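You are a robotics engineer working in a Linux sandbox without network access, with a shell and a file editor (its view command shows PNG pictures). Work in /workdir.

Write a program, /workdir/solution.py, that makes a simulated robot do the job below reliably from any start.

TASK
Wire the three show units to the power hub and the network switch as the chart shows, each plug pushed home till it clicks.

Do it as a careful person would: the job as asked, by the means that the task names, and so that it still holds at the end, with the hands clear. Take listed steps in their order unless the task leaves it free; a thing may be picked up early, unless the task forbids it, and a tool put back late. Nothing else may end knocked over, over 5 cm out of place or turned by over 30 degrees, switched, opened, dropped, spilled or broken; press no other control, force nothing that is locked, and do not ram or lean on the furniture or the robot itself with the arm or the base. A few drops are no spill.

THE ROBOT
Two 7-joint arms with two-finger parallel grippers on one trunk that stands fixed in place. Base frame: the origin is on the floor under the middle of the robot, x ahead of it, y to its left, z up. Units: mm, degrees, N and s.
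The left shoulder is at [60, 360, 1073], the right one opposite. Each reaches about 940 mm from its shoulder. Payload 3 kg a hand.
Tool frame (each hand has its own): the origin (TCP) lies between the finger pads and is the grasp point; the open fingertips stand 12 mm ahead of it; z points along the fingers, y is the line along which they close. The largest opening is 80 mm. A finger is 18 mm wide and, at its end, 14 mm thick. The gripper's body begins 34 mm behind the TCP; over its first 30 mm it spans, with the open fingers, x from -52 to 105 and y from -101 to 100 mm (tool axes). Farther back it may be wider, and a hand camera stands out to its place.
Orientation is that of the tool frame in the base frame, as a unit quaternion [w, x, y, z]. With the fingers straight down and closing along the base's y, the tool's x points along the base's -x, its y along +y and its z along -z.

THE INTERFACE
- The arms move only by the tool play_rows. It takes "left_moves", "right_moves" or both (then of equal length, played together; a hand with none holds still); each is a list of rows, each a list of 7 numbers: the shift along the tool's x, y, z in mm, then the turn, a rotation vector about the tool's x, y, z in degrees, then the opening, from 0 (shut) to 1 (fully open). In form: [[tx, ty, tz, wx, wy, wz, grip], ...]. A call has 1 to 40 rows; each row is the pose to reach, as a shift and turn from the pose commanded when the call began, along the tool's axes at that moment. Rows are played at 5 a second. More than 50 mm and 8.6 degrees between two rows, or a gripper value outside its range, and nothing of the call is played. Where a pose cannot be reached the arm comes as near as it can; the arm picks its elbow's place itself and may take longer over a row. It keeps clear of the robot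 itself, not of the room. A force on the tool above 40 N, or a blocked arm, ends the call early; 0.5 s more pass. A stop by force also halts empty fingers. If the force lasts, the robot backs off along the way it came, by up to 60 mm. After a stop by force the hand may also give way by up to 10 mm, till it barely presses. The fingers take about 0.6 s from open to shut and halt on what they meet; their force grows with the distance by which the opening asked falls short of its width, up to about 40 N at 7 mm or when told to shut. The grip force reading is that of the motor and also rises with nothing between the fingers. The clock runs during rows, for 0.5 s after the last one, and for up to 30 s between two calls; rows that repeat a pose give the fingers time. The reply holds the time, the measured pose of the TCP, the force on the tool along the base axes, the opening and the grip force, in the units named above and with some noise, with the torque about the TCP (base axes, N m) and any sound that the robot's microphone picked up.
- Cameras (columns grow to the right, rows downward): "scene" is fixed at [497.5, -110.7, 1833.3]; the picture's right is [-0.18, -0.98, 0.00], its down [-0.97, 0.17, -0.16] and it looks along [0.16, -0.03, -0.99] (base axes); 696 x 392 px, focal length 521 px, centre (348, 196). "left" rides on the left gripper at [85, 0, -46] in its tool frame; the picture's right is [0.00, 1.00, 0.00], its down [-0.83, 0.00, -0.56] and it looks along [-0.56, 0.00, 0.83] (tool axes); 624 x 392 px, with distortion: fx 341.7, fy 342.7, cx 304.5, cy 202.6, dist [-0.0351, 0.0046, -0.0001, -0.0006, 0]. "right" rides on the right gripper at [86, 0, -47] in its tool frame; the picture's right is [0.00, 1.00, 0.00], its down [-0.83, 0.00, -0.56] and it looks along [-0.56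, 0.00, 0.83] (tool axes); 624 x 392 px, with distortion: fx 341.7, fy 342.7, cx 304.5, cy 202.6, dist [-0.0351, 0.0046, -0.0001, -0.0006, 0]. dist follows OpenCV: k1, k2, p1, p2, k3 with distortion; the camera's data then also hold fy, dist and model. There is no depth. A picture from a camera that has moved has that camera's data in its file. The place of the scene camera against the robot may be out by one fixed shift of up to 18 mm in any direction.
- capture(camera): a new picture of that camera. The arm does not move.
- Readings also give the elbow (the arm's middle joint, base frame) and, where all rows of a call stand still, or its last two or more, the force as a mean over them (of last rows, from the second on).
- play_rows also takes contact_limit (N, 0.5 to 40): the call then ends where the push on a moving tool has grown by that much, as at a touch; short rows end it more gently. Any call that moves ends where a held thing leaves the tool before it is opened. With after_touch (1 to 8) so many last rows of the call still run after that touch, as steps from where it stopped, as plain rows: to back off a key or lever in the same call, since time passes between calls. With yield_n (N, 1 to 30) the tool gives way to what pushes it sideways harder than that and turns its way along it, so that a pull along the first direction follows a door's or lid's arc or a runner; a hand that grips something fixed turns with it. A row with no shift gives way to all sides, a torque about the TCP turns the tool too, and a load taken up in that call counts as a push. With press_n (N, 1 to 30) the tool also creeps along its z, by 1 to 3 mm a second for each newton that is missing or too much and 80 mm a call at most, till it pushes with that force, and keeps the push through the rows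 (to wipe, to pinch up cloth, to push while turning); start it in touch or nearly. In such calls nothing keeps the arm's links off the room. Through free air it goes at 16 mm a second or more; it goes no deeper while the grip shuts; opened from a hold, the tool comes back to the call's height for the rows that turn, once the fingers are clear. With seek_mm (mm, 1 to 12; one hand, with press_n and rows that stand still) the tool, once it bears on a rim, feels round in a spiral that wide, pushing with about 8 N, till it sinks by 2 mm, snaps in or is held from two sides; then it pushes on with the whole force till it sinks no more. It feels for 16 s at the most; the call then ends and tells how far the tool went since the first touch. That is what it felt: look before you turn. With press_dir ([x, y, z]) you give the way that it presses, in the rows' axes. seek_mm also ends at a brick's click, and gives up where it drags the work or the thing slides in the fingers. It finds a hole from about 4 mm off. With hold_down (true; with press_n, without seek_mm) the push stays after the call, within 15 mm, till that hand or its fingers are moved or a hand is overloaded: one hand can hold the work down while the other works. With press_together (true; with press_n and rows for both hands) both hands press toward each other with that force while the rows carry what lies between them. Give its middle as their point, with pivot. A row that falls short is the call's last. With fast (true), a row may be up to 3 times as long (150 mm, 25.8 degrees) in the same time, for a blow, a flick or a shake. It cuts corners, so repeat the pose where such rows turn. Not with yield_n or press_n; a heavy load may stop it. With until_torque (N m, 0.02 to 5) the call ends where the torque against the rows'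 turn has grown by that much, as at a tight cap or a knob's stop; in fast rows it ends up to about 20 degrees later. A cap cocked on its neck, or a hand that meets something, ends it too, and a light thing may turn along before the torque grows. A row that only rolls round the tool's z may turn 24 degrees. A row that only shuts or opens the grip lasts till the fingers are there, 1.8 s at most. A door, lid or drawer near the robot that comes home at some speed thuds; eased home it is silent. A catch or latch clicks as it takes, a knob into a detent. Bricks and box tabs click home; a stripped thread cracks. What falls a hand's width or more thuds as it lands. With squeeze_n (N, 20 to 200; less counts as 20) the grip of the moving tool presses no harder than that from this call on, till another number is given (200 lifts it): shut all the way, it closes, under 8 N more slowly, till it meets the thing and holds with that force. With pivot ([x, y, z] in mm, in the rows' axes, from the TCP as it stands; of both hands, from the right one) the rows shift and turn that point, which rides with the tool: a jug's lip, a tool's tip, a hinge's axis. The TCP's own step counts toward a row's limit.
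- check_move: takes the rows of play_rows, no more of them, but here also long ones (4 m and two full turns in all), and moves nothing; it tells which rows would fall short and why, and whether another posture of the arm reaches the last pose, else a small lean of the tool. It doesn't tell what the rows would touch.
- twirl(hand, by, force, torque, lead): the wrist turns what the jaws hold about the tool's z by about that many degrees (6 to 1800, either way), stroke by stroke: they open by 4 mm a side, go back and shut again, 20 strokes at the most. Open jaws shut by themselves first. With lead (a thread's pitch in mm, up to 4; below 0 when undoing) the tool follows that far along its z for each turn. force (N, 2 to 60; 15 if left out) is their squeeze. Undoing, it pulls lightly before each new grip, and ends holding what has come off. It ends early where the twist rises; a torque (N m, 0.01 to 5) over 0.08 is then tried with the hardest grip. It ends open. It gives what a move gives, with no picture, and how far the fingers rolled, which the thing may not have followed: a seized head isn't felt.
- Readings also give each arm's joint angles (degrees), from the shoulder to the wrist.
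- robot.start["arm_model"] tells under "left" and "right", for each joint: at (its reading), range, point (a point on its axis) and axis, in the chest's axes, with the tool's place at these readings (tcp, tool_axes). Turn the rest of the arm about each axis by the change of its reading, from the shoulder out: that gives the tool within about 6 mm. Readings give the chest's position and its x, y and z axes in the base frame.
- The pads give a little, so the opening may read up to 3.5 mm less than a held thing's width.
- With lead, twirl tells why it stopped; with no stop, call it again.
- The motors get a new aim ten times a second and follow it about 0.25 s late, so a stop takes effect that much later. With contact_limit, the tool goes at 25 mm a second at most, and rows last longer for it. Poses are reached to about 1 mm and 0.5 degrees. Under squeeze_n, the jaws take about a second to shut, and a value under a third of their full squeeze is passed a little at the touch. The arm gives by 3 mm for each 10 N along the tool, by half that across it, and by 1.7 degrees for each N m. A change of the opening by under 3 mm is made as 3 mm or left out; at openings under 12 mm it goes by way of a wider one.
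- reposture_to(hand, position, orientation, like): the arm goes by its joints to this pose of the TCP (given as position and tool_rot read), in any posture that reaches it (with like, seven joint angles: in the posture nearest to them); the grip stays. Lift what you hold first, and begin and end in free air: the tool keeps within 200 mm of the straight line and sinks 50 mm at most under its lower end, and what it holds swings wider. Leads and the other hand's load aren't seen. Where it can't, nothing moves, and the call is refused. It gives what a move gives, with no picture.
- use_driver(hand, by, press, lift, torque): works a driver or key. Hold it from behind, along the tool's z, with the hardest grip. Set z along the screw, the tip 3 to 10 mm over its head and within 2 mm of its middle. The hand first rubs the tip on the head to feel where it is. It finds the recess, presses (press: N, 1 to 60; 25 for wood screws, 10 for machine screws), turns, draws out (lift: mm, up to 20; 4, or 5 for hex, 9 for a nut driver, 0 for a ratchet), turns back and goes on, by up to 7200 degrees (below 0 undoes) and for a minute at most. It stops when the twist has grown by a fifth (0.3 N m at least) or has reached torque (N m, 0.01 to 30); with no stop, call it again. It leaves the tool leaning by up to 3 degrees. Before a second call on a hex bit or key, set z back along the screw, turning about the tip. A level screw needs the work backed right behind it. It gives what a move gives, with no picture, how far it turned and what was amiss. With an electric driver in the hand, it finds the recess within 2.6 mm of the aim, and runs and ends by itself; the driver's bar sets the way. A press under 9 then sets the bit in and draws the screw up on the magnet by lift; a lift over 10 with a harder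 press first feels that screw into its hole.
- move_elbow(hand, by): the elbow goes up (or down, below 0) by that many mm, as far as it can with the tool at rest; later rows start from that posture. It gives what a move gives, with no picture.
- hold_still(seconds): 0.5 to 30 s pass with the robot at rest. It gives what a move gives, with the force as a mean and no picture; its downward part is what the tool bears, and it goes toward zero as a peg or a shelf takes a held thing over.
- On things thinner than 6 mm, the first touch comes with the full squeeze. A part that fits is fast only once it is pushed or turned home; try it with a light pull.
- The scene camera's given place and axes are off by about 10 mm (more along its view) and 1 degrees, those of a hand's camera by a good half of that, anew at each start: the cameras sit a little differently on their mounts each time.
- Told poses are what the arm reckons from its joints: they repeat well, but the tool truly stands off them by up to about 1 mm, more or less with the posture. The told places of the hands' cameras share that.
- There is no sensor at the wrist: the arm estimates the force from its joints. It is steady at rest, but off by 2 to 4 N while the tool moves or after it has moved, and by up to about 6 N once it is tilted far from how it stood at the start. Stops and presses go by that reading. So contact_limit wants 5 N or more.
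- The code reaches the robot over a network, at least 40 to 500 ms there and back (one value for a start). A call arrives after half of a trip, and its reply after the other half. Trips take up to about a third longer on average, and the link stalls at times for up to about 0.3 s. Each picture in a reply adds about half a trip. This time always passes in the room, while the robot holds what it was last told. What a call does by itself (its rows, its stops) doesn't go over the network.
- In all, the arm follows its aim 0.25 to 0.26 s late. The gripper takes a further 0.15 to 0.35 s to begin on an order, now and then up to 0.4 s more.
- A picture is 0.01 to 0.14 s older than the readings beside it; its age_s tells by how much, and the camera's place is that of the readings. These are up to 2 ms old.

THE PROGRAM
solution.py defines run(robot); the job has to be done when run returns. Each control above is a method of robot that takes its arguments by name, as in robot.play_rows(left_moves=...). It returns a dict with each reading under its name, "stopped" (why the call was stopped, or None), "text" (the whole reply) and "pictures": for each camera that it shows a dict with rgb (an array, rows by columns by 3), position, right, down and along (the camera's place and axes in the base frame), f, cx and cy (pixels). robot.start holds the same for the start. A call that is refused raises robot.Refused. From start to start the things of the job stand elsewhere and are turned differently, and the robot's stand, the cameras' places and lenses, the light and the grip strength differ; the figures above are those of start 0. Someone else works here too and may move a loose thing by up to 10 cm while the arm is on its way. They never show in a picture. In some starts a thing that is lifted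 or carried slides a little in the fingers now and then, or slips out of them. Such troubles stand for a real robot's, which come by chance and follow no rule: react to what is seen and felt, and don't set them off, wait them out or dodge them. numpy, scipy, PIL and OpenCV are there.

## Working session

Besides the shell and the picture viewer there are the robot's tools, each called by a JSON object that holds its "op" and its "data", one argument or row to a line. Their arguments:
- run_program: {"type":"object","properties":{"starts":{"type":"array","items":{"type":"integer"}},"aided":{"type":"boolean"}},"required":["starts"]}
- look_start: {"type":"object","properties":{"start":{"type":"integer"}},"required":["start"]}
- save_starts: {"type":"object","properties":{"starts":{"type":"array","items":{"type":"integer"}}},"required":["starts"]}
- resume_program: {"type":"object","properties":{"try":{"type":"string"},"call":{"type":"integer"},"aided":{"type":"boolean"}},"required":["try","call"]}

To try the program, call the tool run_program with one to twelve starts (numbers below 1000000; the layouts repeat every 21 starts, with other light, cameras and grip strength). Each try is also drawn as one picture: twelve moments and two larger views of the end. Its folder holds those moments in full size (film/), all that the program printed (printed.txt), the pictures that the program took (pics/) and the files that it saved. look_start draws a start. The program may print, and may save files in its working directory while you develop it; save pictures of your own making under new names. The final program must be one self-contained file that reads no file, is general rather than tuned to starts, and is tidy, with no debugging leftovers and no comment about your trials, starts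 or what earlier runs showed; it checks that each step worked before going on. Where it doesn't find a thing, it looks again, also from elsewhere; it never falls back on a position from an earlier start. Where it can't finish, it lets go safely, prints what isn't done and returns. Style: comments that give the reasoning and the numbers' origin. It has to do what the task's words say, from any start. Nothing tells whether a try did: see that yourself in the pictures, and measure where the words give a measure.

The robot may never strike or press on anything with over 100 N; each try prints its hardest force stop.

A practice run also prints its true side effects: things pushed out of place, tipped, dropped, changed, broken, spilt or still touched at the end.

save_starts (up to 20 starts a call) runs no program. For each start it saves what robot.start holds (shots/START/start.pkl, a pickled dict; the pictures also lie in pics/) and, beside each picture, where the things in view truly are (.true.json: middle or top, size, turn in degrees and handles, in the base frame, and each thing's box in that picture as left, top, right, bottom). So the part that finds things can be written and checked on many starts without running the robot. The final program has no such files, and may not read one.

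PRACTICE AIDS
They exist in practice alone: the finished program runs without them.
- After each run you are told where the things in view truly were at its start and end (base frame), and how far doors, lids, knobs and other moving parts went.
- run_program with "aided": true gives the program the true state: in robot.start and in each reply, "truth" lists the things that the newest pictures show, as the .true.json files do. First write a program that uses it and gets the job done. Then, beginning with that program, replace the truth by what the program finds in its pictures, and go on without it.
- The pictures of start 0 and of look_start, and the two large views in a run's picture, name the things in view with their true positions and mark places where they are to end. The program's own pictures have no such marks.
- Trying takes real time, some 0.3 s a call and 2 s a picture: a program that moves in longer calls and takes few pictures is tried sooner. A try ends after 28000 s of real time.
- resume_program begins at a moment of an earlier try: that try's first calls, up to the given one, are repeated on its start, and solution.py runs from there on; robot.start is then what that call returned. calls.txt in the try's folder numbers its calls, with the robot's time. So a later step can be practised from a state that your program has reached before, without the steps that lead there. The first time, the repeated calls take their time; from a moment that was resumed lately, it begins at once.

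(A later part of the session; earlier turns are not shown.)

```bash
cd /workdir && cat src/p3_see.py
```

```text
# ------------------------------------------------------------------------------ seeing the leads
# Tints as log(red / green), log(blue / green), less those of the table in the same picture, so
# that a camera's colour cast drops out. White, black and metal share the tint of grey.
TINTS = {'red': (0.96, 0.15), 'yellow': (0.0, -1.15), 'green': (-0.93, -0.35), 'blue': (-0.62, 0.9),
         'grey': (-0.17, 0.23)}
OWN, PALE, METAL = range(3)


def block(xs, half_width, zs):
    return grid(xs, [-half_width, half_width], zs)


def barrel(xs, radii):
    angles = np.arange(12) * np.pi / 6
    return np.array([[x, r * np.cos(a), r * np.sin(a)] for x, r in zip(xs, radii) for a in angles])


# A plug's convex parts about its middle (x toward the tip, z toward the clip), and their looks.
POWER_PARTS = [(barrel([-22, -12], [2.5, 3.5]), OWN), (barrel([-12, 13], [5.1, 5.1]), OWN),
               (barrel([13, 21.5], [2.75, 2.75]), METAL)]
NETWORK_PARTS = [(barrel([-23.5, -12.5], [3.0, 4.25]), OWN), (block([-12.5, 10.5], 7, [-5.75, 5.75]), OWN),
                 (block([10.5, 23.5], 5.85, [-4, 4]), PALE), (block([-2.5, 10.5], 2.5, [5.75, 7.05]), PALE)]


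@dataclass
class Plug:
    lead: str
    centre: np.ndarray
    heading: float
    tilt: float = 0.0
    roll: float = 0.0
    match: float = 0.0

    @property
    def axes(self):
        return attitude(self.heading, self.tilt, self.roll)

    @property
    def quarters(self):
        """Quarter turns about its axis away from clip up."""
        return round(self.roll / 90)

    @property
    def parts(self):
        return POWER_PARTS if self.lead in POWER else NETWORK_PARTS

    @property
    def tip(self):
        return self.parts[2][0][:, 0].max()


def solids(margin=0.0):
    """Low and high corners of the boxes and their screw tabs, in the row's axes."""
    boxes = [([start, y - half, -50], [end, y + half, top]) for y, half, start, end, top in BOXES]
    tabs = [([-TAB_LENGTH, y - TAB_HALF_WIDTH, -50], [0, y + TAB_HALF_WIDTH, TAB_HEIGHT]) for y, *_ in BOXES[:5]]
    return np.array(boxes + tabs, float) + np.array([-margin, margin])[:, None]


def fill(canvas, pixels, value):
    hull = cv2.convexHull(np.round(pixels * 16).astype(np.int32))
    cv2.fillConvexPoly(canvas, hull, value, cv2.LINE_AA, 4)


def ramp(values, low, high):
    return np.clip((values - low) / (high - low), 0, 1)


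class Sight:
    """What each pixel of a view shows: ink[colour] from 0 to 1, bare (the table top), and hidden
    (boxes, fingers and all beyond the table, where a colour proves little)."""

    def __init__(self, view, row, table):
        self.view = view
        self.hidden = self.mask(row, table)
        image = np.log(cv2.GaussianBlur(view.rgb.astype(np.float32), (0, 0), 0.8) + 6)
        tint, light = image[..., ::2] - image[..., 1:2], image.mean(-1)
        tint -= np.median(tint[~self.hidden], axis=0) if not self.hidden.all() else 0
        # The arm's shadow tints and dims the table unevenly, so it is also levelled locally.
        self.bare = ramp(np.linalg.norm(cv2.GaussianBlur(tint, (0, 0), 1.2), axis=-1), 0.16, 0.08)
        weight = (self.bare * ~self.hidden + 1e-4).astype(np.float32)
        total = cv2.GaussianBlur(weight, (0, 0), 14)
        light -= cv2.GaussianBlur(light * weight, (0, 0), 14) / total
        tint -= cv2.GaussianBlur(tint * (weight[..., None] - 1e-4), (0, 0), 14) / total[..., None]

        def likeness(colour, low, high, tolerance):
            pure = np.array(TINTS[colour], np.float32)
            share = tint @ pure / (pure @ pure)
            off = np.linalg.norm(tint - np.clip(share, 0, 1.4)[..., None] * pure, axis=-1)
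            return ramp(share, low, high) * ramp(off, 1.5 * tolerance, tolerance)

        self.ink = {colour: likeness(colour, 0.35, 0.65, 0.3) for colour in TINTS if colour != 'grey'}
        self.ink['blue'] *= ~self.switch
        # In a blurred edge the lighter side sets the tint, hence the lower bar for black. The
        # blurred edge of a blue lead is grey, too, and is left out.
        plain = (1 - cv2.dilate(self.ink['blue'], np.ones((5, 5)))) * ~self.hidden
        self.ink['white'] = likeness('grey', 0.4, 0.8, 0.13) * ramp(light, -0.2, 0.05) * ~self.hidden
        self.ink['black'] = likeness('grey', 0.15, 0.5, 0.13) * ramp(light, -0.1, -0.35) * plain
        self.metal = likeness('grey', 0.3, 0.7, 0.13) * ~self.hidden

    def evidence(self, lead):
        """Per pixel, from -1 to 1, how well it suits each of a plug's three looks. Another lead
        counts neither way, since it may lie across the plug."""
        own = self.ink[lead]
        pale = np.maximum(self.ink['white'], 0.5 * self.metal)
        other = np.max([ink for colour, ink in self.ink.items() if colour not in (lead, 'white')], axis=0)
        other = np.maximum(other, self.hidden * 0.8) * (1 - own)
        return np.stack([2 * own + np.maximum(other, 0.6 * pale * (1 - own)),
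                         2 * pale + other * (1 - pale), 2 * self.metal + other * (1 - self.metal)], -1) - 1

    def mask(self, row, table):
        view = self.view

        def silhouette(corners, origin, axes):
            points = origin + grid(*np.linspace(*corners, 9).T) @ axes.T
            pixels = view.project(points[(points - view.origin) @ view.axes[:, 2] > 8])
            canvas = np.zeros(view.rgb.shape[:2], np.uint8)
            if len(pixels):
                fill(canvas, pixels, 255)
            return canvas > 127

        boxes = [silhouette(np.maximum(corners, [-99, -999, 0]), row.origin, row.axes) for corners in solids(1.5)]
        fingers = [silhouette([[-12, side * (view.gap / 2 - 2), -35], [12, side * (view.gap / 2 + 24), 14]], *view.tool)
                   for side in (1, -1)]
        self.switch = boxes[4]
        return np.any(boxes + fingers, axis=0) | ~silhouette(table, row.origin, row.axes)


class PlugFit:
    """Compares a drawing of a plug with the sights of one place."""

    def __init__(self, sights, lead, place):
        self.lead, self.sights = lead, [sight for sight in sights if sight.view.shows(place)]
        self.evidence = [sight.evidence(lead).astype(np.float32) for sight in self.sights]
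        # Square millimetres per pixel, so that near and far views count alike.
        self.areas = [((place - s.view.origin) @ s.view.axes[:, 2] / s.view.shot['f']) ** 2 for s in self.sights]

    def score(self, plug, swell=0.0):
        """The evidence within the plug's outline, and the size of that outline. Blur and shade
        make a plug look thicker or thinner; swell (mm) takes that up, or the pose would."""
        axes, parts = plug.axes, plug.parts
        corners = np.concatenate([part for part, _ in parts])
        corners = corners * (1 + swell / np.maximum(np.hypot(corners[:, 1:2], corners[:, 2:]), 2) * [0.15, 1, 1])
        corners = plug.centre + corners @ axes.T
        ends = np.cumsum([0] + [len(part) for part, _ in parts])
        total, size = 0.0, 1e-9
        for sight, evidence, area in zip(self.sights, self.evidence, self.areas):
            pixels = sight.view.project(corners)
            low = np.maximum(pixels.min(0) - 1, 0).astype(int)
            high = np.minimum(pixels.max(0) + 3, evidence.shape[1::-1]).astype(int)
            if np.any(high <= low):
                continue
            eye = (sight.view.origin - plug.centre) @ axes
            order = sorted(range(3), key=lambda i: -abs(parts[i][0][:, 0].mean() - eye[0]))     # far to near
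            if len(parts) > 3:
                order = order + [3] if eye[2] > 5.75 else [3] + order
            canvas = np.zeros((high[1] - low[1], high[0] - low[0], 3), np.uint8)
            for i in order:
                fill(canvas, pixels[ends[i]:ends[i + 1]] - low, [255 * (parts[i][1] == look) for look in range(3)])
            total += area * np.vdot(canvas, evidence[low[1]:high[1], low[0]:high[0]]) / 255
            size += area * sum(cv2.sumElems(canvas)) / 255
        return total, size

    def refine(self, plug, steps, evaluations):
        """Climb from plug; steps are the first trials along x, y, z, heading, tilt, roll (0: fixed)."""
        start, free = np.array([*plug.centre, plug.heading, plug.tilt, plug.roll, -0.4]), np.flatnonzero(steps)

        def pose(x):
            values = start.copy()
            values[free] += x * np.array(steps)[free]
            return Plug(self.lead, values[:3], *values[3:6]), np.clip(values[6], -1.2, 0.6)

        simplex = np.vstack([np.zeros(len(free)), np.eye(len(free))])
        best, swell = pose(minimize(lambda x: -self.score(*pose(x))[0], simplex[0], method='Nelder-Mead',
                                    options=dict(initial_simplex=simplex, maxfev=evaluations, xatol=0.03, fatol=0.3)).x)
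        total, size = self.score(best, swell)
        best.heading, best.roll, best.match = wrap(best.heading), wrap(best.roll), total / size
        return total, best


def measure_plug(sights, guess, row, seated):
    """The full pose of the loose plug near guess, or None. A plug on top of others stands higher than
    guessed, so the fit also starts from the best point of a coarse search through space."""
    fit = PlugFit(sights, guess.lead, guess.centre)
    if len(fit.sights) < 2:
        return None
    places = guess.centre + grid(np.arange(-24, 25, 3), np.arange(-24, 25, 3), np.arange(-3, 31, 3))
    for other in seated:
        places = places[np.linalg.norm(places - other.centre, axis=1) > 20]
    probes = grid([-9, -4, 1, 6], [-3.5, 3.5], [0]) @ attitude(guess.heading).T
    votes = sum(sight.view.sample(np.ascontiguousarray(evidence[..., OWN]), places[:, None] + probes).mean(1)
                for sight, evidence in zip(fit.sights, fit.evidence))
    best = places[np.argmax(votes - 0.004 * np.linalg.norm(places - guess.centre, axis=1))]
    starts, network = [best] + [guess.centre] * int(np.linalg.norm(best - guess.centre) > 7), guess.lead in NETWORK
    trials = [fit.refine(Plug(guess.lead, start, guess.heading, guess.tilt, roll), [2, 2, 2, 8, 8, 15 * network], 120)
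              for start in starts for roll in ((0, 90, 180, -90) if network else (0,))]
    plug = max(trials, key=lambda trial: trial[0])[1]
    for _ in range(2):
        _, plug = fit.refine(plug, [1, 1, 1, 3, 3, 6 * network, 0.3], 250)
    # Cords that cross can look like a plug, but one that would stick in the table.
    lowest = plug.centre[2] - plug.tip * abs(plug.axes[2, 0]) - row.table
    apart = all(np.linalg.norm(plug.centre - other.centre) > 12 for other in seated)
    return plug if plug.match > 0.25 and lowest > -3 and apart else None


def is_there(sights, plug):
    """Whether all sights show something along a seated plug's axis, and of its colour; its cord may bend
    it a little. Shade takes up to half the ink from a white or black plug, so merely hiding the table
    counts as well."""
    line = grid(np.arange(-40, -5, 2), [-1, 0, 1], [0])
    probes = np.array([plug.centre + 12 * plug.axes[:, 0] + line @ attitude(plug.heading + aside, up).T
                       for aside, up in product(range(-20, 21, 5), (-10, -5, 0, 5, 10))])
    shares = []
    for sight in sights:
        clear = sight.view.sample((~sight.hidden).astype(np.float32), probes) > 0.99
        if clear.sum(1).min() > 9:
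            likeness = sight.view.sample((sight.ink[plug.lead] + 1 - sight.bare) / 2, probes)
            shares.append((likeness * clear).sum(1) / clear.sum(1))
    return bool(shares) and np.min(shares, axis=0).max() > 0.45


def plan_view(row, sights, layer, height):
    """layer(sight) seen from above, on a level plane at 2 mm a cell; NaN where no sight shows it.
    Returns one map for each sight, and the cells in the row's axes."""
    xs, ys = np.arange(-340, 101, 2), np.arange(-640, 641, 2)
    cells = grid(xs, ys, [height]).reshape(len(xs), len(ys), 3)
    points = row.world(cells)
    return np.array([np.where(s.view.shows(points), s.view.sample(layer(s).astype(np.float32), points), np.nan)
                     for s in sights]), cells


def measure_table(views, row):
    """Low and high corner of the table top in the row's axes: where its colour ends."""
    before_row = np.array([[-180, -380, 0], [0, 380, 0]], float)
    maps, cells = plan_view(row, [Sight(view, row, before_row) for view in views], lambda s: s.bare, 0)
    bare, x, y = np.nan_to_num(maps).max(0), cells[:, 0, 0], cells[0, :, 1]
    beyond_x = x[(np.median(bare[:, abs(y) < 380], axis=1) < 0.3) & (x < -180)]
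    beyond_y = y[(np.median(bare[(x > -180) & (x < -30)], axis=0) < 0.3) & (abs(y) > 380)]
    return np.array([[beyond_x.max(initial=x[0]) + 5, beyond_y[beyond_y < 0].max(initial=y[0]) + 5, 0],
                     [150, beyond_y[beyond_y > 0].min(initial=y[-1]) - 5, 0]])


def spot_plugs(sights, row, lead, seated, decoys):
    """Plugs of a lead that lie on the table, best first. A plug is the thickest part of its lead;
    each thick spot is tried against the plug's outline. Seated plugs are passed over, and a find
    at one of the decoy places counts for less."""
    found = []
    maps, cells = plan_view(row, sights, lambda s: s.ink[lead], 6)
    for sight, ink in zip(sights, maps):
        thickness = cv2.GaussianBlur(np.nan_to_num(ink), (0, 0), 2.0)
        for _ in range(5):
            _, peak, _, (column, line) = cv2.minMaxLoc(thickness)
            if peak < 0.35:
                break
            cv2.circle(thickness, (column, line), 14, 0, -1)
            plug = fit_flat(sight, lead, row.world(cells[line, column]))
            if plug and all(np.linalg.norm(np.subtract(*sight.view.project(np.array([plug.centre, other.centre])))) > 25
                            for other in seated):
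                plug.match -= 0.3 * sum(np.linalg.norm(plug.centre - place) < 18 for place in decoys)
                found.append(plug)
    plugs = []
    for plug in sorted(found, key=lambda plug: -plug.match):
        twin = any(np.linalg.norm(plug.centre - other.centre) < 30 + 40 * (abs(wrap(plug.heading - other.heading)) < 45)
                   for other in plugs)
        if plug.match > 0 and not twin:
            plugs.append(plug)
    return plugs


def fit_flat(sight, lead, place):
    """The best plug lying flat near place, from a single sight; None unless it is seen whole."""
    fit = PlugFit([sight], lead, place)
    if not fit.sights:
        return None
    heading = max(range(0, 360, 15), key=lambda h: fit.score(Plug(lead, place, h), -0.4)[0])
    trials = [fit.refine(Plug(lead, place, heading + half), [3, 3, 0, 8], 45)[1] for half in (0, 180)]
    for plug in trials:                                            # the cord leaves at the back only
        fan = np.array([grid([30, 36, 42], [0], [0]) @ attitude(plug.heading + a).T for a in range(-20, 21, 4)])
        ahead, behind = (sight.view.sample(sight.ink[lead], plug.centre + k * fan).max(0).mean() for k in (1, -1))
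        plug.match += 0.4 * (behind - ahead - 1)
    plug = max(trials, key=lambda plug: plug.match)
    return plug if sight.view.shows(plug.centre + grid([-32, 26], [0], [0]) @ plug.axes.T).all() else None


def crossing_leads(sight, lead):
    """The leads that lie across a lead: each of them fills a short break in its colour."""
    count, labels, stats, _ = cv2.connectedComponentsWithStats((sight.ink[lead] * ~sight.hidden > 0.5).astype(np.uint8))
    pieces = [np.argwhere(labels == label) for label in range(1, count) if stats[label, 2:4].max() > 30]
    found = set()
    for one, other in combinations(pieces, 2):
        gaps, nearest = cKDTree(other).query(one)
        end = np.argmin(gaps)
        bridge = tuple(np.linspace(one[end], other[nearest[end]], 9)[2:-2].round().astype(int).T)
        share, colour = max((sight.ink[colour][bridge].mean(), colour) for colour in LEADS if colour != lead)
        if gaps[end] < 35 and share > 0.4:
            found.add(colour)
    return found


def agreement(sights, colour, points):
    """How far all sights that show a point find a colour there; 0 where fewer than two show it."""
    inks, shown = [], 0
    for sight in sights:
        clear = sight.view.sample((~sight.hidden).astype(np.float32), points)
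        inks.append(np.maximum(sight.view.sample(sight.ink[colour], points), 1 - clear))
        shown = shown + clear
    return np.min(inks, axis=0) * (shown > 1.5)


def trace_cord(sights, plug, table):
    """The cord behind a plug, as pieces 6 mm apart: distance from the plug's middle, and the piece as
    a plug-like pose. Each piece takes the direction that best suits the next 18 mm."""
    evidence = [np.ascontiguousarray(sight.evidence(plug.lead)[..., OWN], np.float32) for sight in sights]
    bends = grid(np.arange(-20, 21, 2.5), np.arange(-15, 16, 5))
    point, heading, tilt, pieces = plug.centre - 22 * plug.axes[:, 0], plug.heading, plug.tilt, []
    for distance in range(28, 130, 6):
        ways = np.array([attitude(heading + aside, tilt + up)[:, 0] for aside, up in bends])
        probes = point - ways[:, None] * np.arange(3, 19, 3)[:, None]
        probes[..., 2] = np.maximum(probes[..., 2], table + 1.5)
        votes = sum(sight.view.sample(each, probes).mean(1) for sight, each in zip(sights, evidence))
        best = np.argmax(votes - 0.01 * abs(bends).sum(1) - 0.01 * abs(tilt + bends[:, 1]))
        if votes[best] < 0.3:
            break
        point, heading, tilt = probes[best, 1], heading + bends[best, 0], tilt + bends[best, 1]
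        pieces.append((distance, Plug(plug.lead, point, heading, 0.0, plug.roll)))
    return pieces


def other_cords(sights, plug, behind):
    """Points along the middle of other leads' cords round a plug, to behind mm behind it. A point of
    space holds a cord where all sights agree; the middle of each upright run of them is taken."""
    heights = np.arange(-10.0, 33.0, 1.5)
    floor = grid(np.arange(-behind, 37, 2), np.arange(-behind / 2 - 10, behind / 2 + 11, 1.5), [0]) @ attitude(plug.heading).T
    points = plug.centre + floor[:, None] + heights[:, None] * UP
    along, aside, _ = np.moveaxis((points - plug.centre) @ plug.axes, -1, 0)
    # The plug's own tip looks white in the light and black in the shade; a clip looks white.
    own = (along < plug.tip + 6) & (abs(aside) < (5 if plug.lead in POWER else 9))
    pale_from = {'white': 8 if plug.lead in POWER else -6, 'black': 8}
    cords = []
    for colour in set(LEADS) - {plug.lead}:
        filled = agreement(sights, colour, points) * ~(own & (along > pale_from.get(colour, np.inf)))
        weight = filled.sum(1)
        cords.append((plug.centre + floor + np.outer(filled @ heights / np.maximum(weight, 1e-6), UP))[weight > 1.5])
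    return np.concatenate(cords)
```

```bash
cd /workdir && cat src/p4_plan.py
```

```text
# ----------------------------------------------------------------------------- planning a grasp
FINGERTIP = 12.0                # ahead of the TCP
CARRY_HEIGHT = 85.0             # of the TCP: hand, camera and plug then pass over the boxes
NOTHING = np.zeros((0, 3))
CORD = 4.4                      # thickness of a cord (3.8 for power, 4.7 for network)


def hand_outline(gap):
    """Points of a hand that can meet the table or a box, in tool axes: the tapering fingers, the
    rail they run on, the body above it, a block at its front and the camera at its back."""
    fingers = [grid([-9, 9], [-out, -gap / 2, gap / 2, out], [z])
               for z, out in zip(np.linspace(FINGERTIP, -34, 6), np.linspace(14, 26, 6) + gap / 2)]
    return np.concatenate(fingers + [grid([-24, 24], np.linspace(-101, 101, 81), [-34.5]),
                                     grid([-33, 33], np.linspace(-101, 101, 21), [-42]),
                                     grid([-52], [-25, 0, 25], [-45]), grid([70, 88, 105], [-17, 17], [-34])])


def free_run(row, position, axes, outline, boxes=solids(1.5)):
    """How far a hand can go on along its fingers: till it meets the table or a screw tab, and till it
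    meets a box. Below 0, it is too deep already."""
    points, way = row.local(position + outline @ axes.T), axes[:, 2] @ row.axes + 1e-9
    crossings = (boxes[:, :, None] - points) / way
    enter, leave = crossings.min(1).max(-1), crossings.max(1).min(-1)
    runs = np.where(enter < leave, enter, np.inf).min(1)
    return min(runs[len(BOXES):].min(), np.min(points[:, 2] / -way[2])), runs[:len(BOXES)].min()


def run_onto(tops, position, axes, opening):
    """How far the fingertips can go on till they stand on one of these points."""
    x, y, z = ((tops - position) @ axes).T
    return z[(abs(x) < 10.5) & (abs(y) < opening / 2 + 15.5)].min(initial=99) - FINGERTIP


def strain(hand, position, axes, spare=2.0):
    """A cost for poses near the arm's full stretch or its last joint's stop; infinite beyond them.
    A swing of the elbow takes that joint's place for some 35 degrees."""
    azimuth = np.degrees(np.arctan2(position[1] - 360 * SIDE[hand], position[0] - 60))
    outward = SIDE[hand] * (Arms.split(hand, axes)[0] - azimuth)
    reach, excess = Arms.reach_left(hand, position, axes) - spare, max(outward - 115, -200 - outward, 0)
    return np.inf if reach < 0 or excess > 35 else max(20 - reach, 0) / 8 + excess / 8


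@dataclass
class Hold:
    """How a plug sits in a hand: its middle and its axes, in tool axes."""
    centre: np.ndarray
    axes: np.ndarray

    def tool_for(self, centre, axes):
        tool = axes @ self.axes.T
        return centre - tool @ self.centre, tool


def hold_of(plug, position, axes):
    """The hold after a tool at this pose has shut. The pads centre the plug and turn its nearest
    faces flat to them; its place and slope along the pads stay as they were."""
    ahead = axes.T @ plug.axes[:, 0]
    upright = FINGERS_DOWN @ rot('y', np.degrees(np.arctan2(ahead[2], -ahead[0])))
    return Hold(axes.T @ (plug.centre - position) * [1, 0, 1], upright @ rot('x', 90 * plug.quarters))


def at_socket(row, socket, hold, tip_before, above=0.0, lean=np.eye(3)):
    """The tool's pose when the held plug's tip is tip_before mm before its socket."""
    axes, tip = row.axes @ lean, row.sockets[socket] - tip_before * row.axes[:, 0] + above * UP
    return hold.tool_for(tip - Plug(SOCKETS[socket][1], None, 0).tip * axes[:, 0], axes)


@dataclass
class Grasp:
    hand: str
    plug: Plug                  # as it will lie to the hand; taken by its cord, it comes out straight
    position: np.ndarray
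    axes: np.ndarray
    width: float                # of what is gripped
    opening: float
    depth: float                # by which the fingertips pass its axis
    direct: bool                # good enough to push the plug home with
    cost: float

    def back(self, distance):
        return self.position - distance * self.axes[:, 2], self.axes


def plan_grasps(row, hand, plug, socket, along, cords=NOTHING, plugs=NOTHING):
    """Ways for a hand to take a plug, along mm ahead of its middle. The hand may lean about the plug
    to clear the boxes, and its fingers may stand on other cords, but not on other plugs; both cost
    depth. A round plug holds while the pads reach to its axis, a square one with less."""
    if along < -25:
        width, height, firm, least, rolls = CORD, CORD, np.inf, 1.0, (0, 4, 8)
    elif plug.lead in POWER:
        width, height, firm, least, rolls = 10.2, 10.2, 0.6, 0.3, (0, 4, 8, 11)
    else:
        width, height = (11.5, 14.0) if plug.quarters % 2 else (14.0, 11.5)
        firm, least, rolls = -1.0, -3.0, (0, 4, 8, 11, 14, 16)
    outline, point, grasps = hand_outline(width), plug.centre + along * plug.axes[:, 0], []
    pressed = cords * [1, 1, 0] + (row.table + CORD) * UP
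    for pitch, side in product((10, 16, 22, 4, 0, -8, -16), (1, -1)):
        for roll in side * np.array(rolls)[side < 0:]:
            slant = abs(roll - plug.roll + 90 * plug.quarters) if width > 11 else 0.0
            axes = attitude(plug.heading, plug.tilt, roll) @ rot('y', -pitch) @ FINGERS_DOWN
            level = point - FINGERTIP * axes[:, 2]                  # the fingertips at the plug's axis
            opening = max(width * np.cos(np.radians(slant)) + height * np.sin(np.radians(slant)) + 6.5, 13.0)
            depth, box_run = free_run(row, level, axes, outline)
            unhindered = min(depth, 5.0)
            depth = min(unhindered, run_onto(np.concatenate([pressed, plugs]), level, axes, opening))
            # Other cords between the jaws would be caught too, unless they pass under a plug's body.
            x, y, _ = abs((cords - level) @ axes).T
            raised = cords[:, 2] - max(row.table + 6.5, point[2])
            caught = np.sum((x < 11) & (y < opening / 2) & ((raised > 0) | (width == CORD))) > 3
            bent = np.sort(np.append(raised[(x < 11) & (y < opening / 2 + 15)], [0] * 4))[-4]
            if depth < least or box_run < depth + 1 or slant > 29 or caught:
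                continue
            position = level + depth * axes[:, 2]
            cost = (strain(hand, position, axes) + 0.5 * max(3.5 - depth, 0) + 0.15 * max(slant - 14, 0) + 0.15 * bent
                    + 0.04 * abs(pitch - 10) + 0.04 * abs(roll) + 0.04 * abs(along + 3))
            home = np.inf
            if depth >= firm and -8 < along < -2 and pitch > 0 and not plug.quarters:
                home = strain(hand, *at_socket(row, socket, hold_of(plug, position, axes), -10), spare=14)
            if cost < np.inf:
                grasps.append(Grasp(hand, plug, position, axes, width, opening, depth, home < np.inf, cost + min(home, 10)))
            if depth == unhindered and slant <= 14:                 # leaning further gains nothing
                break
    return grasps


def plan_rakes(row, hand, plug, pieces, plugs):
    """Ways to set the shut fingers down between a lead and the boxes, near its plug, to draw it away
    from them. The hand faces the boxes, and its lean lets the fingertips get close to them. Where
    there is no room behind the lead, they bear on its top, which moves it less far."""
    half = 5.1 if plug.lead in POWER else 7.0
    points = [(4, plug.centre - 4 * plug.axes[:, 0], half)] + [(distance, piece.centre, CORD / 2) for distance, piece in pieces]
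    outline, rakes = hand_outline(0), []
    for (distance, point, half), pitch, short in product(points, (15, 19), (0, 3, 6, 9, 12)):
        axes = tool_axes(row.heading, pitch)
        slant = abs(row.axes[:, 1] @ plug.axes[:, 1] / (row.axes[:, 1] @ plug.axes[:, 0] + 1e-9))
        edge = point + (half + 2 + min(14 * slant, 14) - short) * row.axes[:, 0]
        edge[2] = row.table + 1 if short < 3 else point[2] + half - 1
        position = edge - axes @ [9, 0, FINGERTIP]
        table_run, box_run = free_run(row, position, axes, outline)
        cost = strain(hand, position, axes) + distance / 25 + short + (pitch - 15) / 8
        if min(box_run, table_run + 2, run_onto(plugs, position, axes, 8)) > 0 and cost < np.inf:
            rakes.append(Grasp(hand, plug, position, axes, 0.0, 0.0, -short, False, cost))
    return rakes


def nearer_hand(place):
    return 'left' if place[1] > 0 else 'right'


def lead_sockets(lead):
    """A lead's two sockets, the left one first."""
    return [name for name, (_, colour) in SOCKETS.items() if colour == lead]


def lead_length(lead):
    """From plug to plug; as measured, 145 mm more than lies between its sockets and 355 at least."""
    left, right = (SOCKETS[name][0] for name in lead_sockets(lead))
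    return max(left - right + 145.0, 355.0)


def final_loop(lead):
    """Where a lead will lie when both its plugs are in, in the row's axes: it leaves them 30 mm before
    the boxes and bows out like half an ellipse, which is about 2.15 times its half axes' diagonal long."""
    left, right = (SOCKETS[name][0] for name in lead_sockets(lead))
    half_span, angles = (left - right) / 2, np.linspace(0, np.pi, 80)
    depth = np.sqrt(((lead_length(lead) - 55) / 2.15) ** 2 - half_span ** 2)
    return np.stack([-30 - depth * np.sin(angles) ** 0.8, (left + right) / 2 + half_span * np.cos(angles)], -1)


def would_hook(lead, place, far, socket):
    """Whether a finished lead would lie on the cord from place to far (row axes), and that plug then be
    carried over it to its socket. The two leads would be hooked round each other, which pulls them taut
    unless they have to cross anyway."""
    left, right = (SOCKETS[name][0] for name in lead_sockets(lead))
    if sum(right < SOCKETS[name][0] < left for name in lead_sockets(SOCKETS[socket][1])) == 1:
        return False
    arch = cKDTree(final_loop(lead))
    return all(arch.query(np.linspace(place[:2], end, 120))[0].min() < 8 for end in (far[:2], [-30, SOCKETS[socket][0]]))
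```

```bash
cd /workdir && sed -n 1,270p src/p5_job.py
```

```text
# -------------------------------------------------------------------------------- doing the job
MAX_STEPS = 40                  # twelve plugs, and room for moving and turning them
# Where a hand surveys from: before the faces, above the table, and its pitch. From the first the
# camera takes in the table from its front edge to the boxes; the others are for a second look.
LOOKOUTS = [(204, 207, -5), (150, 170, 4), (210, 130, 22), (90, 230, -14)]


@dataclass
class Step:
    """A plug to take with a hand. far: the lead's other plug, if it is known. drag: that plug
    cannot be taken where it lies, and is to be drawn out by this one. aside: the plug is only to be
    moved out of another lead's way."""
    cost: float
    hand: str
    plug: Plug
    socket: str
    far: np.ndarray
    drag: bool = False
    aside: bool = False


class Job:
    def __init__(self, robot):
        self.arms = Arms(robot)
        self.rows, self.table, self.sights, self.loose = {}, None, [], {}
        self.clicked = set()                # sockets at which a click was heard
        self.seated = set()                 # those of them whose plug is still there
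        self.tried = []                     # the lead of each step that plugged nothing in
        self.missed = []                    # plugs that could not be taken as they lay
        self.decoys = []                    # supposed plugs that a close look did not bear out
        self.set_aside = set()              # sockets whose plug was moved out of the way

    # ---- looking
    def over_table(self, hand, outward, lookout=LOOKOUTS[0]):
        row, (before, above, pitch) = self.rows[hand], lookout
        return row.world([-before, outward * SIDE[hand], above]), tool_axes(row.heading, pitch)

    def park(self, hand):
        if not self.arms.is_at(hand, self.over_table(hand, 425), 20.0):
            self.arms.travel({hand: self.over_table(hand, 425)})

    def find_sockets(self):
        middles = locate_row(self.arms)
        for hand in HANDS:
            self.arms.travel({OTHER[hand]: (middles[hand] + [-240, -440 * SIDE[hand], 200], tool_axes())})
            self.rows[hand] = calibrate(self.arms, hand, middles[hand])

    def picture_table(self, lookout):
        """Four sights of the table; the hand that is nearer the middle looks there first."""
        views, inner = [], min(HANDS, key=lambda h: abs(self.rows[h].local(self.arms.pose(h)[0])[1]))
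        for hand in (inner, OTHER[inner]):
            self.arms.travel({each: self.over_table(each, 140 if each == hand else 425, lookout) for each in HANDS})
            views += [self.arms.look(each) for each in HANDS]
        if self.table is None:
            self.table = measure_table(views, self.rows['left'])
        return [Sight(view, self.rows[view.hand], self.table) for view in views]

    def seated_plug(self, hand, socket):
        """A plug that is home: the front of its body is flush with the box."""
        row, lead = self.rows[hand], SOCKETS[socket][1]
        return Plug(lead, row.sockets[socket] - (12.5 if lead in POWER else 10.5) * row.axes[:, 0], row.heading)

    def open_sockets(self, lead):
        return [name for name in lead_sockets(lead) if name not in self.seated]

    def seated_plugs(self, hand, lead):
        return [self.seated_plug(hand, name) for name in lead_sockets(lead) if name in self.seated]

    def survey(self, lookouts):
        """Find the loose plugs of the unfinished leads. While one is not seen clearly, the table is
        looked at from another place. The pale tip of a network plug can pass for a white plug, so
        the network plugs are found first."""
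        self.sights = []
        for lookout in lookouts:
            self.sights += self.picture_table(lookout)
            self.loose, tips, clear = {}, [], True
            for lead in filter(self.open_sockets, NETWORK + POWER):
                decoys = [plug.centre for plug in self.decoys if plug.lead == lead] + tips * (lead == 'white')
                wanted = len(self.open_sockets(lead))
                self.loose[lead] = spot_plugs(self.sights, self.rows['left'], lead, self.seated_plugs('left', lead), decoys)[:wanted]
                tips += [plug.centre + 17 * plug.axes[:, 0] for plug in self.loose[lead] if lead in NETWORK]
                clear &= sum(plug.match > 0.25 for plug in self.loose[lead]) == wanted
            if clear:
                break

    def look_closely(self, hand, centre, heading, stands):
        """Sights of a place from stands: ahead of it, to its left, above it, and the hand's pitch."""
        row, sights = self.rows[hand], []
        places = centre + np.array(stands)[:, :3] @ attitude(heading).T
        # Kept before the faces, the camera sees past the boxes and the hand stays off the chart.
        places[:2] -= max(row.local(places[:2])[:, 0].max() + 15, 0) * row.axes[:, 0]
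        places -= np.outer(np.maximum(row.local(places)[:, 0] + 15, 0), row.axes[:, 0])
        for place, (*_, pitch) in zip(places, stands):
            axes = tool_axes(heading, pitch)
            outward = (place - [60, 360 * SIDE[hand], 0]) * [1, 1, 0]
            lean = turn(3 * np.cross(outward, UP) / np.linalg.norm(outward))
            for _ in range(8):                          # leaning away from the shoulder adds reach
                if self.arms.reach_left(hand, place, axes) < 15:
                    axes = lean @ axes
            self.arms.go(hand, (place, axes), step=48, opening=FULL_OPENING)
            sights.append(Sight(self.arms.look(hand), row, self.table))
        return sights

    def inspect(self):
        """Look down on each box's plugs along the row; only those seen in place count as seated.
        Returns by how much each of them seems to stand out of its socket."""
        proud = {}
        for offset, half_width, *_ in BOXES[:5]:
            names = [name for name in self.clicked if abs(SOCKETS[name][0] - offset) < half_width]
            if not names:
                continue
            hand = nearer_hand(self.rows['left'].world([0, offset, 0]))
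            row = self.rows[hand]
            self.park(OTHER[hand])
            sights = self.look_closely(hand, row.world([-25, offset, SOCKET_HEIGHT]), row.heading - 90 * SIDE[hand],
                                       [(-70, 0, 100, 10), (-10, 0, 100, 0)])
            for name in names:
                home = self.seated_plug(hand, name)
                if is_there(sights, home):
                    plug = PlugFit(sights, home.lead, home.centre).refine(home, [1, 1, 0], 40)[1]
                    proud[name] = (home.centre - plug.centre) @ row.axes[:, 0]
        self.seated = set(proud)
        return proud

    def clearance(self, lead):
        """For each cell of the table: the distance to other leads, boxes and edges; and the cells."""
        def other_leads(sight):
            own = cv2.dilate(sight.ink[lead], np.ones((13, 13)))        # with its pale parts and its shade
            return np.max([ink * (1 - own * (colour in ('white', 'black')))
                           for colour, ink in sight.ink.items() if colour != lead], axis=0) * ~sight.hidden

        taken, cells = plan_view(self.rows['left'], self.sights, other_leads, 3)
        shown, _ = plan_view(self.rows['left'], self.sights, lambda sight: ~sight.hidden, 3)
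        free = (np.nan_to_num(taken).max(0) < 0.5) & (np.nan_to_num(shown).max(0) > 0.5)
        return 2 * cv2.distanceTransform(free.astype(np.uint8), cv2.DIST_L2, 5), cells

    def lying_on(self, lead):
        """The leads that lie across a lead."""
        return {other for sight in self.sights for other in crossing_leads(sight, lead)}

    def hangs(self, lead):
        """Whether a lead runs over the table's edge, whence a nudge would send it to the floor."""
        if len(self.loose[lead]) == len(self.open_sockets(lead)):
            return False
        maps, cells = plan_view(self.rows['left'], self.sights, lambda sight: sight.ink[lead] * ~sight.hidden, 3)
        inside = np.minimum(cells - self.table[0], self.table[1] - cells)[..., :2].min(-1)
        return np.sum(np.nan_to_num(maps).max(0)[(inside > 0) & (inside < 7)] > 0.5) > 3

    # ---- choosing
    def misses(self, plug):
        return sum(other.lead == plug.lead and np.linalg.norm(other.centre - plug.centre) < 15 for other in self.missed)

    def best_hand(self, plug, socket):
        """Cost and hand of the best grasp, as far as the survey tells; the cost is infinite if none."""
        hands = [hand for hand in HANDS if plug.centre[1] * SIDE[hand] > -180]
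        for along in (-3, 8):
            options = [(grasp.cost, hand) for hand in hands for grasp in plan_grasps(self.rows[hand], hand, plug, socket, along)]
            if options:
                return min(options)
        return np.inf, nearer_hand(plug.centre)

    def ends_of(self, lead):
        """Each loose plug of a lead, with its socket and the lead's other end. The left plug goes to the left socket."""
        row, sockets = self.rows['left'], self.open_sockets(lead)
        plugs = sorted(self.loose[lead], key=lambda plug: -row.local(plug.centre)[1])
        if len(plugs) == 1 < len(sockets) and plugs[0].axes[:, 0] @ row.axes[:, 1] < 0:
            sockets = sockets[1:]                       # a plug that points right is the right end
        fixed = [row.sockets[name] for name in lead_sockets(lead) if name in self.seated]
        return [(plug, socket, (fixed + [other.centre for other in plugs if other is not plug] + [None])[0])
                for plug, socket in zip(plugs, sockets)]

    def step_for(self, plug, socket, far):
        return Step(*self.best_hand(plug, socket), plug, socket, far)

    def next_for(self, lead):
        """The step that a lead needs. Of two plugs, that goes first which is harder to take or could be
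        pushed off the table. If only one can be taken, the other is drawn out by it, unless that would
        lift a finished lead."""
        row, steps = self.rows['left'], [self.step_for(*end) for end in self.ends_of(lead)]
        hopeful = [step for step in steps if self.misses(step.plug) < 3]
        easy = [step for step in hopeful if step.cost < np.inf]
        if not easy:
            return min(steps, key=lambda step: (self.misses(step.plug), row.local(step.plug.centre)[0]))
        if len(easy) < len(hopeful) and self.lying_on(lead) - set(self.loose):
            return max(hopeful, key=lambda step: step.cost)
        step = max(easy, key=lambda step: step.cost + max(self.table[0, 0] + 55 - row.local(step.plug.centre)[0], 0) / 5)
        step.drag = len(easy) < 2 and len(self.open_sockets(lead)) == 2
        return step

    def in_the_way(self, lead):
        """The ends of other leads that a lead will hinder once it is in, each with a cost: it may lie on
        their plugs, or get hooked with them."""
        row, found = self.rows['left'], []
        for plug, socket, far in (end for other in self.loose if other != lead for end in self.ends_of(other)):
            place = row.local(plug.centre)
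            cost = (2.5 * (np.linalg.norm(final_loop(lead) - place[:2], axis=1).min() < 24)
                    + 8 * (far is not None and would_hook(lead, place, row.local(far), socket)))
            found += [(cost, (plug, socket, far))] * int(cost > 0)
        return found

    def choose(self):
        """The next step. A lead that may fall off the table goes first, then one that is begun. Else that
        lead is taken which lies on top, nearest the boxes and clear of others, and whose arch will cover the
        fewest plugs; these are moved aside first. A lead that keeps giving trouble has to wait."""
        row, steps = self.rows['left'], []
        for lead, ends in self.loose.items():
            if not ends:
                continue
            step, begun = self.next_for(lead), len(self.open_sockets(lead)) == 1
            room, cells = self.clearance(lead)
            crowding = sum(max(24 - room.flat[np.argmin(np.linalg.norm(cells - row.local(plug.centre), axis=-1))], 0) for plug in ends)
            step.cost = (-70 * self.hangs(lead) - 30 * begun - 3 * (self.tried[-1:] == [lead]) + 5 * max(self.tried.count(lead) - 2, 0)
                         + (8 + 8 * step.drag) * len(self.lying_on(lead) & set(self.loose)) + crowding / 10 + sum(cost for cost, _ in self.in_the_way(lead))
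                         + 20 * (step.far is None) + 30 * (step.plug.match < 0.25) + 50 * (self.misses(step.plug) > 2)
                         - max(row.local(plug.centre)[0] for plug in ends) / 15)
            steps.append(step)
        best = min(steps, key=lambda step: step.cost, default=None)
        for _, end in self.in_the_way(best.plug.lead) if best and not self.hangs(best.plug.lead) else []:
            step = self.step_for(*end)
            if step.cost < 13 and step.socket not in self.set_aside and step.plug.match > 0.25:
                self.set_aside.add(step.socket)
                step.aside = True
                return step
        return best

    def find_grasp(self, step, sights):
        """How to get at a measured plug: by its body, else by its cord, else with a rake of the shut
        fingers. Each miss at the same place puts the next of these ways first."""
        hand, row, plug, socket = step.hand, self.rows[step.hand], step.plug, step.socket
        others = [other for ends in self.loose.values() for other in ends
                  if other.lead != plug.lead or np.linalg.norm(other.centre - plug.centre) > 60]
        # A push on the first 40 mm of its cord would lever a seated plug out.
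        others = [(other, -18) for other in others] + [(self.seated_plug(hand, name), -60) for name in self.seated]
        tops = np.concatenate([NOTHING] + [other.centre + grid(np.arange(end, 22, 3), [-4, 0, 4], [5]) @ other.axes.T
                                           for other, end in others])
        further = []

        def cord_sights():
            if not further:
                further.extend(self.look_closely(hand, plug.centre, plug.heading, [(-75, 55, 100, 12), (-75, -55, 100, 12)]))
            return sights + further

        def by_body():
            cords = other_cords(sights, plug, 40)
            return [grasp for along in (-3, -7, 4, 10, -13) for grasp in plan_grasps(row, hand, plug, socket, along, cords, tops)]

        def by_cord():
            cords, grasps = other_cords(cord_sights(), plug, 135), []
            for distance, piece in trace_cord(cord_sights(), plug, row.table)[1::2]:
                piece.centre = piece.centre + distance * piece.axes[:, 0]
                grasps += plan_grasps(row, hand, piece, socket, -distance, cords, tops)
            return grasps

        def by_rake():
            return plan_rakes(row, hand, plug, trace_cord(cord_sights(), plug, row.table)[1::2], tops)

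        ways = [by_body] if step.aside else [by_body, by_cord, by_rake]
        for way in np.roll(ways, -self.misses(plug)):
            for grasp in sorted(way(), key=lambda grasp: grasp.cost)[:8]:
                if self.arms.can_reach(hand, grasp.back(60), grasp.back(0)):
                    return grasp
        return None

    def clear_spots(self, step, hold, taut_from=None):
        """Costs and tool poses for laying the plug where it will be easy to take, best first: away from
        boxes, edges and other leads, not far off, in line with its cord and within the cord's reach."""
        row, plug = self.rows[step.hand], step.plug
        room, cells = self.clearance(plug.lead)
        places, room = row.world(cells[::3, ::3].reshape(-1, 3) * [1, 1, 0]) + 6 * UP, room[::3, ::3].ravel()
```

```bash
cd /workdir && sed -n 270,520p src/p5_job.py
```

```text
        places, room = row.world(cells[::3, ::3].reshape(-1, 3) * [1, 1, 0]) + 6 * UP, room[::3, ::3].ravel()
        before, aside = -row.local(places)[:, 0], abs(row.local(places)[:, 1])
        coming = [lead for lead in self.loose if lead != plug.lead and step.aside]
        for lead in coming:
            room = np.minimum(room, cKDTree(final_loop(lead)).query(row.local(places)[:, :2])[0] - 10)
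        anchor, span = (plug.centre - 220 * plug.axes[:, 0], 220) if taut_from is None else (taut_from, lead_length(plug.lead) - 20)
        costs = (np.linalg.norm(places - plug.centre, axis=1) / 30 + np.maximum(36 - room, 0) / 2
                 + abs(np.linalg.norm(places - anchor, axis=1) - span) / 25 + np.maximum(120 - before, 0) / 4
                 + np.maximum(before + self.table[0, 0] + 70, 0) / 4 + np.maximum(aside - self.table[1, 1] + 60, 0) / 4)
        if len(self.open_sockets(plug.lead)) == 1:
            # The cord leaves its socket straight, and the bend takes up some of its length.
            costs += np.maximum(np.linalg.norm(places - step.far, axis=1) - lead_length(plug.lead) + 80, 0) / 2
        inserters = [hand for hand in HANDS if strain(hand, row.sockets[step.socket] - [15, 0, -8], tool_axes(0, 16), 8) < np.inf]
        spots, usable = [], np.flatnonzero((room > 4) & (before > 70) & (before < -self.table[0, 0] - 35))
        for i in usable[np.argsort(costs[usable])[:900:3]]:
            heading = np.degrees(np.arctan2(*(places[i] - anchor)[1::-1]))
            pose = hold.tool_for(places[i], attitude(heading, 0, 90 * plug.quarters))
            if free_run(row, *pose, hand_outline(24))[1] > 2 and row.local(pose[0])[0] > self.table[0, 0] + 20:
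                later = min([strain(hand, places[i], tool_axes(heading, 10)) for hand in inserters] + [9])
                hooks = sum(would_hook(lead, row.local(places[i]), row.local(anchor), step.socket) for lead in coming)
                spots.append((costs[i] + 2 * strain(step.hand, *pose) + 2 * later + 10 * hooks, pose))
        return sorted((spot for spot in spots if spot[0] < np.inf), key=lambda spot: spot[0])

    # ---- handling
    def holds(self, grasp):
        """The gap reads up to 2 mm under a plug's width; a second cord in the grip adds 3 or more."""
        return -2.8 < self.arms.gap(grasp.hand) - grasp.width < 1.2

    def withdraw(self, hand):
        position, axes = self.arms.pose(hand)
        position = position - 30 * axes[:, 2]
        self.arms.go(hand, (position, axes), (position + max(self.rows[hand].table + 110 - position[2], 0) * UP, axes), step=20)

    def let_go(self, hand, opening=24.0):
        self.arms.grip(hand, opening)
        self.withdraw(hand)

    def touch_down(self, grasp):
        """Go down to a grasp, the last of the way slowly and ready for a touch. The table's height is
        known to 2 mm, so a shallow grasp goes on by that much. Returns how far the hand fell short."""
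        arms, hand = self.arms, grasp.hand
        arms.go(hand, grasp.back(60), grasp.back(40), opening=grasp.opening)
        arms.go(hand, grasp.back(22), step=8)
        arms.go(hand, grasp.back(-np.clip(4 - grasp.depth, 0, 2)), step=2.5, contact_limit=8)
        return (grasp.position - arms.pose(hand)[0]) @ grasp.axes[:, 2]

    def pick(self, grasp):
        """Take the plug and lift it. Returns its hold, or None with the hand empty and clear. The plug
        is lifted toward its cord, which slackens it and draws the plug out from under other leads."""
        arms, hand, row = self.arms, grasp.hand, self.rows[grasp.hand]
        if self.touch_down(grasp) < 5:
            grasp.direct &= arms.grip(hand, 0.0, back=0.4)          # a jolt would have shifted the plug
            hold = hold_of(grasp.plug, *arms.pose(hand))
            if self.holds(grasp):
                # A plug that sticks in the mouth of a socket has to come out straight.
                sticks = row.local(grasp.plug.centre + grasp.plug.tip * grasp.plug.axes[:, 0])[::2] > [0, 25]
                clear = grasp.position - 20 * row.axes[:, 0] if sticks.all() else grasp.back(20)[0] - 12 * grasp.plug.axes[:, 0]
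                lifted = (clear - 15 * grasp.axes[:, 2] - 12 * grasp.plug.axes[:, 0]) * [1, 1, 0] + (row.table + CARRY_HEIGHT) * UP
                arms.go(hand, (clear, grasp.axes), (lifted, tool_axes(grasp.plug.heading, 10)), step=15, contact_limit=16)
                if self.holds(grasp):
                    return hold
        self.let_go(hand, grasp.opening)
        return None

    def rake(self, grasp):
        """Draw the lead toward the robot till the fingers can take it upright, 110 mm before the boxes.
        Behind the lead they keep just off the table; on top of it they press a little."""
        arms, hand, row = self.arms, grasp.hand, self.rows[grasp.hand]
        behind = self.touch_down(grasp) < 3.5 and grasp.depth == 0
        position, axes = arms.pose(hand)
        position = position + (1.0 if behind else -1.0) * UP
        stroke = max(row.local(position)[0] + 92, 35)
        arms.go(hand, (position, axes), (position - stroke * row.axes[:, 0], axes), step=4, contact_limit=14)
        self.withdraw(hand)

    def lay_down(self, hand, pose):
        """Lower the plug till it is just above the table or meets something, and let go."""
        position, axes = pose
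        position = position + min(free_run(self.rows[hand], position, axes, hand_outline(22))[0], 0) * axes[:, 2]
        self.arms.go(hand, (position + 55 * UP, axes), step=20, contact_limit=14)
        position = self.arms.pose(hand)[0] * [1, 1, 0] + position[2] * UP
        self.arms.go(hand, (position + 22 * UP, axes), step=15)
        self.arms.go(hand, (position + 3 * UP, axes), step=2.5, contact_limit=7)
        self.let_go(hand)

    def turn_over(self, hand, plug, spots):
        """Roll a network plug by 65 degrees, well past its balance at 40 to 50, and let it slide off the
        finger onto its next face; the stiff cord turns the far plug along. If the arm cannot lean the
        short way to clip up, it goes the long way round. False if it can do neither."""
        row, options = self.rows[hand], []
        for (cost, (position, upright)), swing, way in product(spots[:60:10], (0, 20, -20, 40, -40), (1, -1)):
            upright = rot('z', swing) @ upright
            axes = turn(65 * way * attitude(Arms.split(hand, upright)[0])[:, 0]) @ upright
            height = row.table + 14 - (hand_outline(50) @ axes.T)[:, 2].min()       # the rail clears other plugs
            position = position * [1, 1, 0] + height * UP
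            long_way = way * plug.roll > 0 and abs(plug.quarters) == 1
            if row.local(position - 207 * axes[:, 2])[0] < -30:                     # the wrist stays off the boxes
                poses = [(position + 10 * UP, upright), (position + 10 * UP, axes), (position, axes),
                         (position - 35 * axes[:, 2], axes), (position - 35 * axes[:, 2] + 40 * UP, upright)]
                options.append((cost + abs(swing) / 12 + 12 * long_way + 0.5 * (way * plug.roll > 0), poses))
        for _, poses in sorted(options, key=lambda option: option[0]):
            if self.arms.can_reach(hand, *poses):
                self.arms.go(hand, *poses[:3], step=15, contact_limit=18)
                self.arms.grip(hand, 50.0)
                self.arms.go(hand, *poses[3:], step=15)
                return True
        return False

    def draw_out(self, step, hold):
        """Pull the lead till its far plug lies some 120 mm before the boxes; returns that place. The lead is
        first raised along its own line, or it would sweep the others off the table. If the far plug was
        not seen, the lead is lifted whole over the table's middle, which draws it in from any side."""
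        row, plug, length = self.rows[step.hand], step.plug, lead_length(step.plug.lead)
        near = row.local(plug.centre)
        far = row.local(plug.centre - (length - 40) * plug.axes[:, 0] if step.far is None else step.far)
        side = np.sign(near[1] - far[1])

        def taut(before, height, further=0):            # the bend at the hand takes 30 mm of the length
            return [-before, far[1] + side * (np.sqrt((length - 30) ** 2 - height ** 2) + further), height]

        if step.far is None:
            end, rest = [-160, near[1] - 100 * side, length - 40], [-160, near[1] - 200 * side, 6]
        else:
            end, rest = taut(245, length - 70, 25), [-120, far[1] + 70 * side, 6]
        axes = attitude(row.heading + side * 100, 0, 90 * plug.quarters)
        poses = [hold.tool_for(row.world(place), axes) for place in (taut(max(-near[0], 50), 270), end)]
        self.arms.go(step.hand, *poses, step=20, contact_limit=14)
        return row.world(rest)

    def press(self, grasp, hold, socket):
        """Push till the plug clicks; 27 N is more than the stiffer network plugs take. The robot feels
        for the hole itself. A plug that sticks in it is rocked a little. True if it clicked."""
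        arms, hand, row = self.arms, grasp.hand, self.rows[grasp.hand]
        clicks, push = arms.clicks, dict(press_n=27, press_dir=(arms.pose(hand)[1].T @ row.axes[:, 0]).tolist())
        arms.play({hand: [arms.pose(hand)] * 5}, seek_mm=5, **push)
        if arms.clicks == clicks and self.holds(grasp):
            before = (at_socket(row, socket, hold, 0)[0] - arms.pose(hand)[0]) @ row.axes[:, 0]
            leans = [np.eye(3)] * 4 + [turn([0, 4 * np.cos(a), 2 * np.sin(a)]) for a in np.linspace(0, 4 * np.pi, 16)]
            arms.play({hand: [at_socket(row, socket, hold, before, lean=lean) for lean in leans + [np.eye(3)] * 4]}, **push)
        return arms.clicks > clicks

    def push_home(self, grasp, hold, socket):
        """Bring the plug to its socket and push it home. If that fails, draw it back; it is still held."""
        arms, hand, row = self.arms, grasp.hand, self.rows[grasp.hand]
        arrived = arms.go(hand, at_socket(row, socket, hold, 25, 40), at_socket(row, socket, hold, 12), step=20, contact_limit=14)
        if arrived and self.holds(grasp):
            arms.go(hand, at_socket(row, socket, hold, 1.5), step=4, contact_limit=10)
            if self.press(grasp, hold, socket):
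                return True
        position, axes = arms.pose(hand)
        position = position - 25 * row.axes[:, 0]
        arms.go(hand, (position, axes), (position + 40 * UP, axes), step=10)
        return False

    def press_again(self, socket):
        """Take a plug where it stands in its socket and push it. True if it clicked: it had been loose."""
        hand = nearer_hand(self.rows['left'].sockets[socket])
        row, plug, clicks = self.rows[hand], self.seated_plug(hand, socket), self.arms.clicks
        self.park(OTHER[hand])
        for grasp in sorted(plan_grasps(row, hand, plug, socket, -7), key=lambda grasp: grasp.cost)[:1]:
            self.arms.travel({hand: grasp.back(90)})
            if self.touch_down(grasp) < 3 and self.arms.grip(hand, 0.0) and self.holds(grasp):
                self.arms.play({hand: [self.arms.pose(hand)] * 20}, press_n=27, press_dir=(grasp.axes.T @ row.axes[:, 0]).tolist())
            self.let_go(hand, 22.0)
        return self.arms.clicks > clicks

    def check_sockets(self):
        """See which plugs are still in. If more were heard to come out than are missing, some stand loose
        in their sockets; the plugs are pressed till these have clicked, the most protruding first."""
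        expected, self.arms.pops = len(self.seated) - self.arms.pops, 0
        proud = self.inspect()
        for name in sorted(proud, key=proud.get, reverse=True):
            if expected < len(self.seated):
                expected += self.press_again(name)

    def carry_out(self, step):
        """One step. True if it left a plug seated."""
        hand, seen = step.hand, step.plug
        self.park(OTHER[hand])
        back = 30 * (len(self.decoys) % 2)              # a second look is from other places, in other shade
        stands = [(-5 - back, 55, 100, 12), (-5 - back, -55, 100, 12), (55 - back, 0, 85, -18)]
        sights = self.look_closely(hand, seen.centre, seen.heading, stands)
        step.plug = measure_plug(sights, seen, self.rows[hand], self.seated_plugs(hand, seen.lead))
        if step.plug is None:
            self.decoys.append(seen)
            return False
        grasp = self.find_grasp(step, sights)
        if grasp and not grasp.width:
            self.rake(grasp)
        hold = self.pick(grasp) if grasp and grasp.width else None
        if hold is None:
            self.missed.append(seen)
            return False
        self.missed, self.decoys = [], []
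        taut_from = self.draw_out(step, hold) if step.drag else None
        # While its other plug is not in sight, a lead is kept free to be drawn out again.
        ready = grasp.direct and not step.aside and step.far is not None
        if ready and self.holds(grasp) and self.push_home(grasp, hold, step.socket):
            self.clicked.add(step.socket)
            self.seated.add(step.socket)
            self.let_go(hand, 22.0)
            return True
        if not self.holds(grasp):
            self.let_go(hand)
            return False
        spots = self.clear_spots(step, hold, taut_from)
        if step.drag or not (step.plug.quarters and self.turn_over(hand, step.plug, spots)):
            self.lay_down(hand, spots[0][1] if spots else grasp.back(0))
        return False

    def wire(self):
        """Step by step till every plug is seen home. Each survey that finds no plug to take is followed by
        one from other lookouts."""
        self.find_sockets()
        fruitless = 0
        for _ in range(MAX_STEPS):
            if fruitless == len(LOOKOUTS):
                raise GiveUp('the remaining plugs are not in sight')
            self.survey((LOOKOUTS * 2)[fruitless:fruitless + 2])
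            step = self.choose()
            if step is None:
                fruitless, self.decoys = fruitless + 1, []
            elif self.carry_out(step):
                fruitless = 0
            elif not step.aside:
                self.tried.append(SOCKETS[step.socket][1])
            if step is None or self.arms.pops or len(self.seated) == len(SOCKETS):
                self.check_sockets()
            if len(self.seated) == len(SOCKETS) and not self.arms.pops:
                return
        raise GiveUp('too many steps failed')


def run(robot):
    job = Job(robot)
    try:
        job.wire()
        print('All twelve plugs clicked and were seen home.')
    except GiveUp as reason:
        print(f'Stopped: {reason}. Not plugged in:', ', '.join(name for name in SOCKETS if name not in job.seated))
    for hand in job.rows:               # every step ends with the hands empty
        job.park(hand)
```

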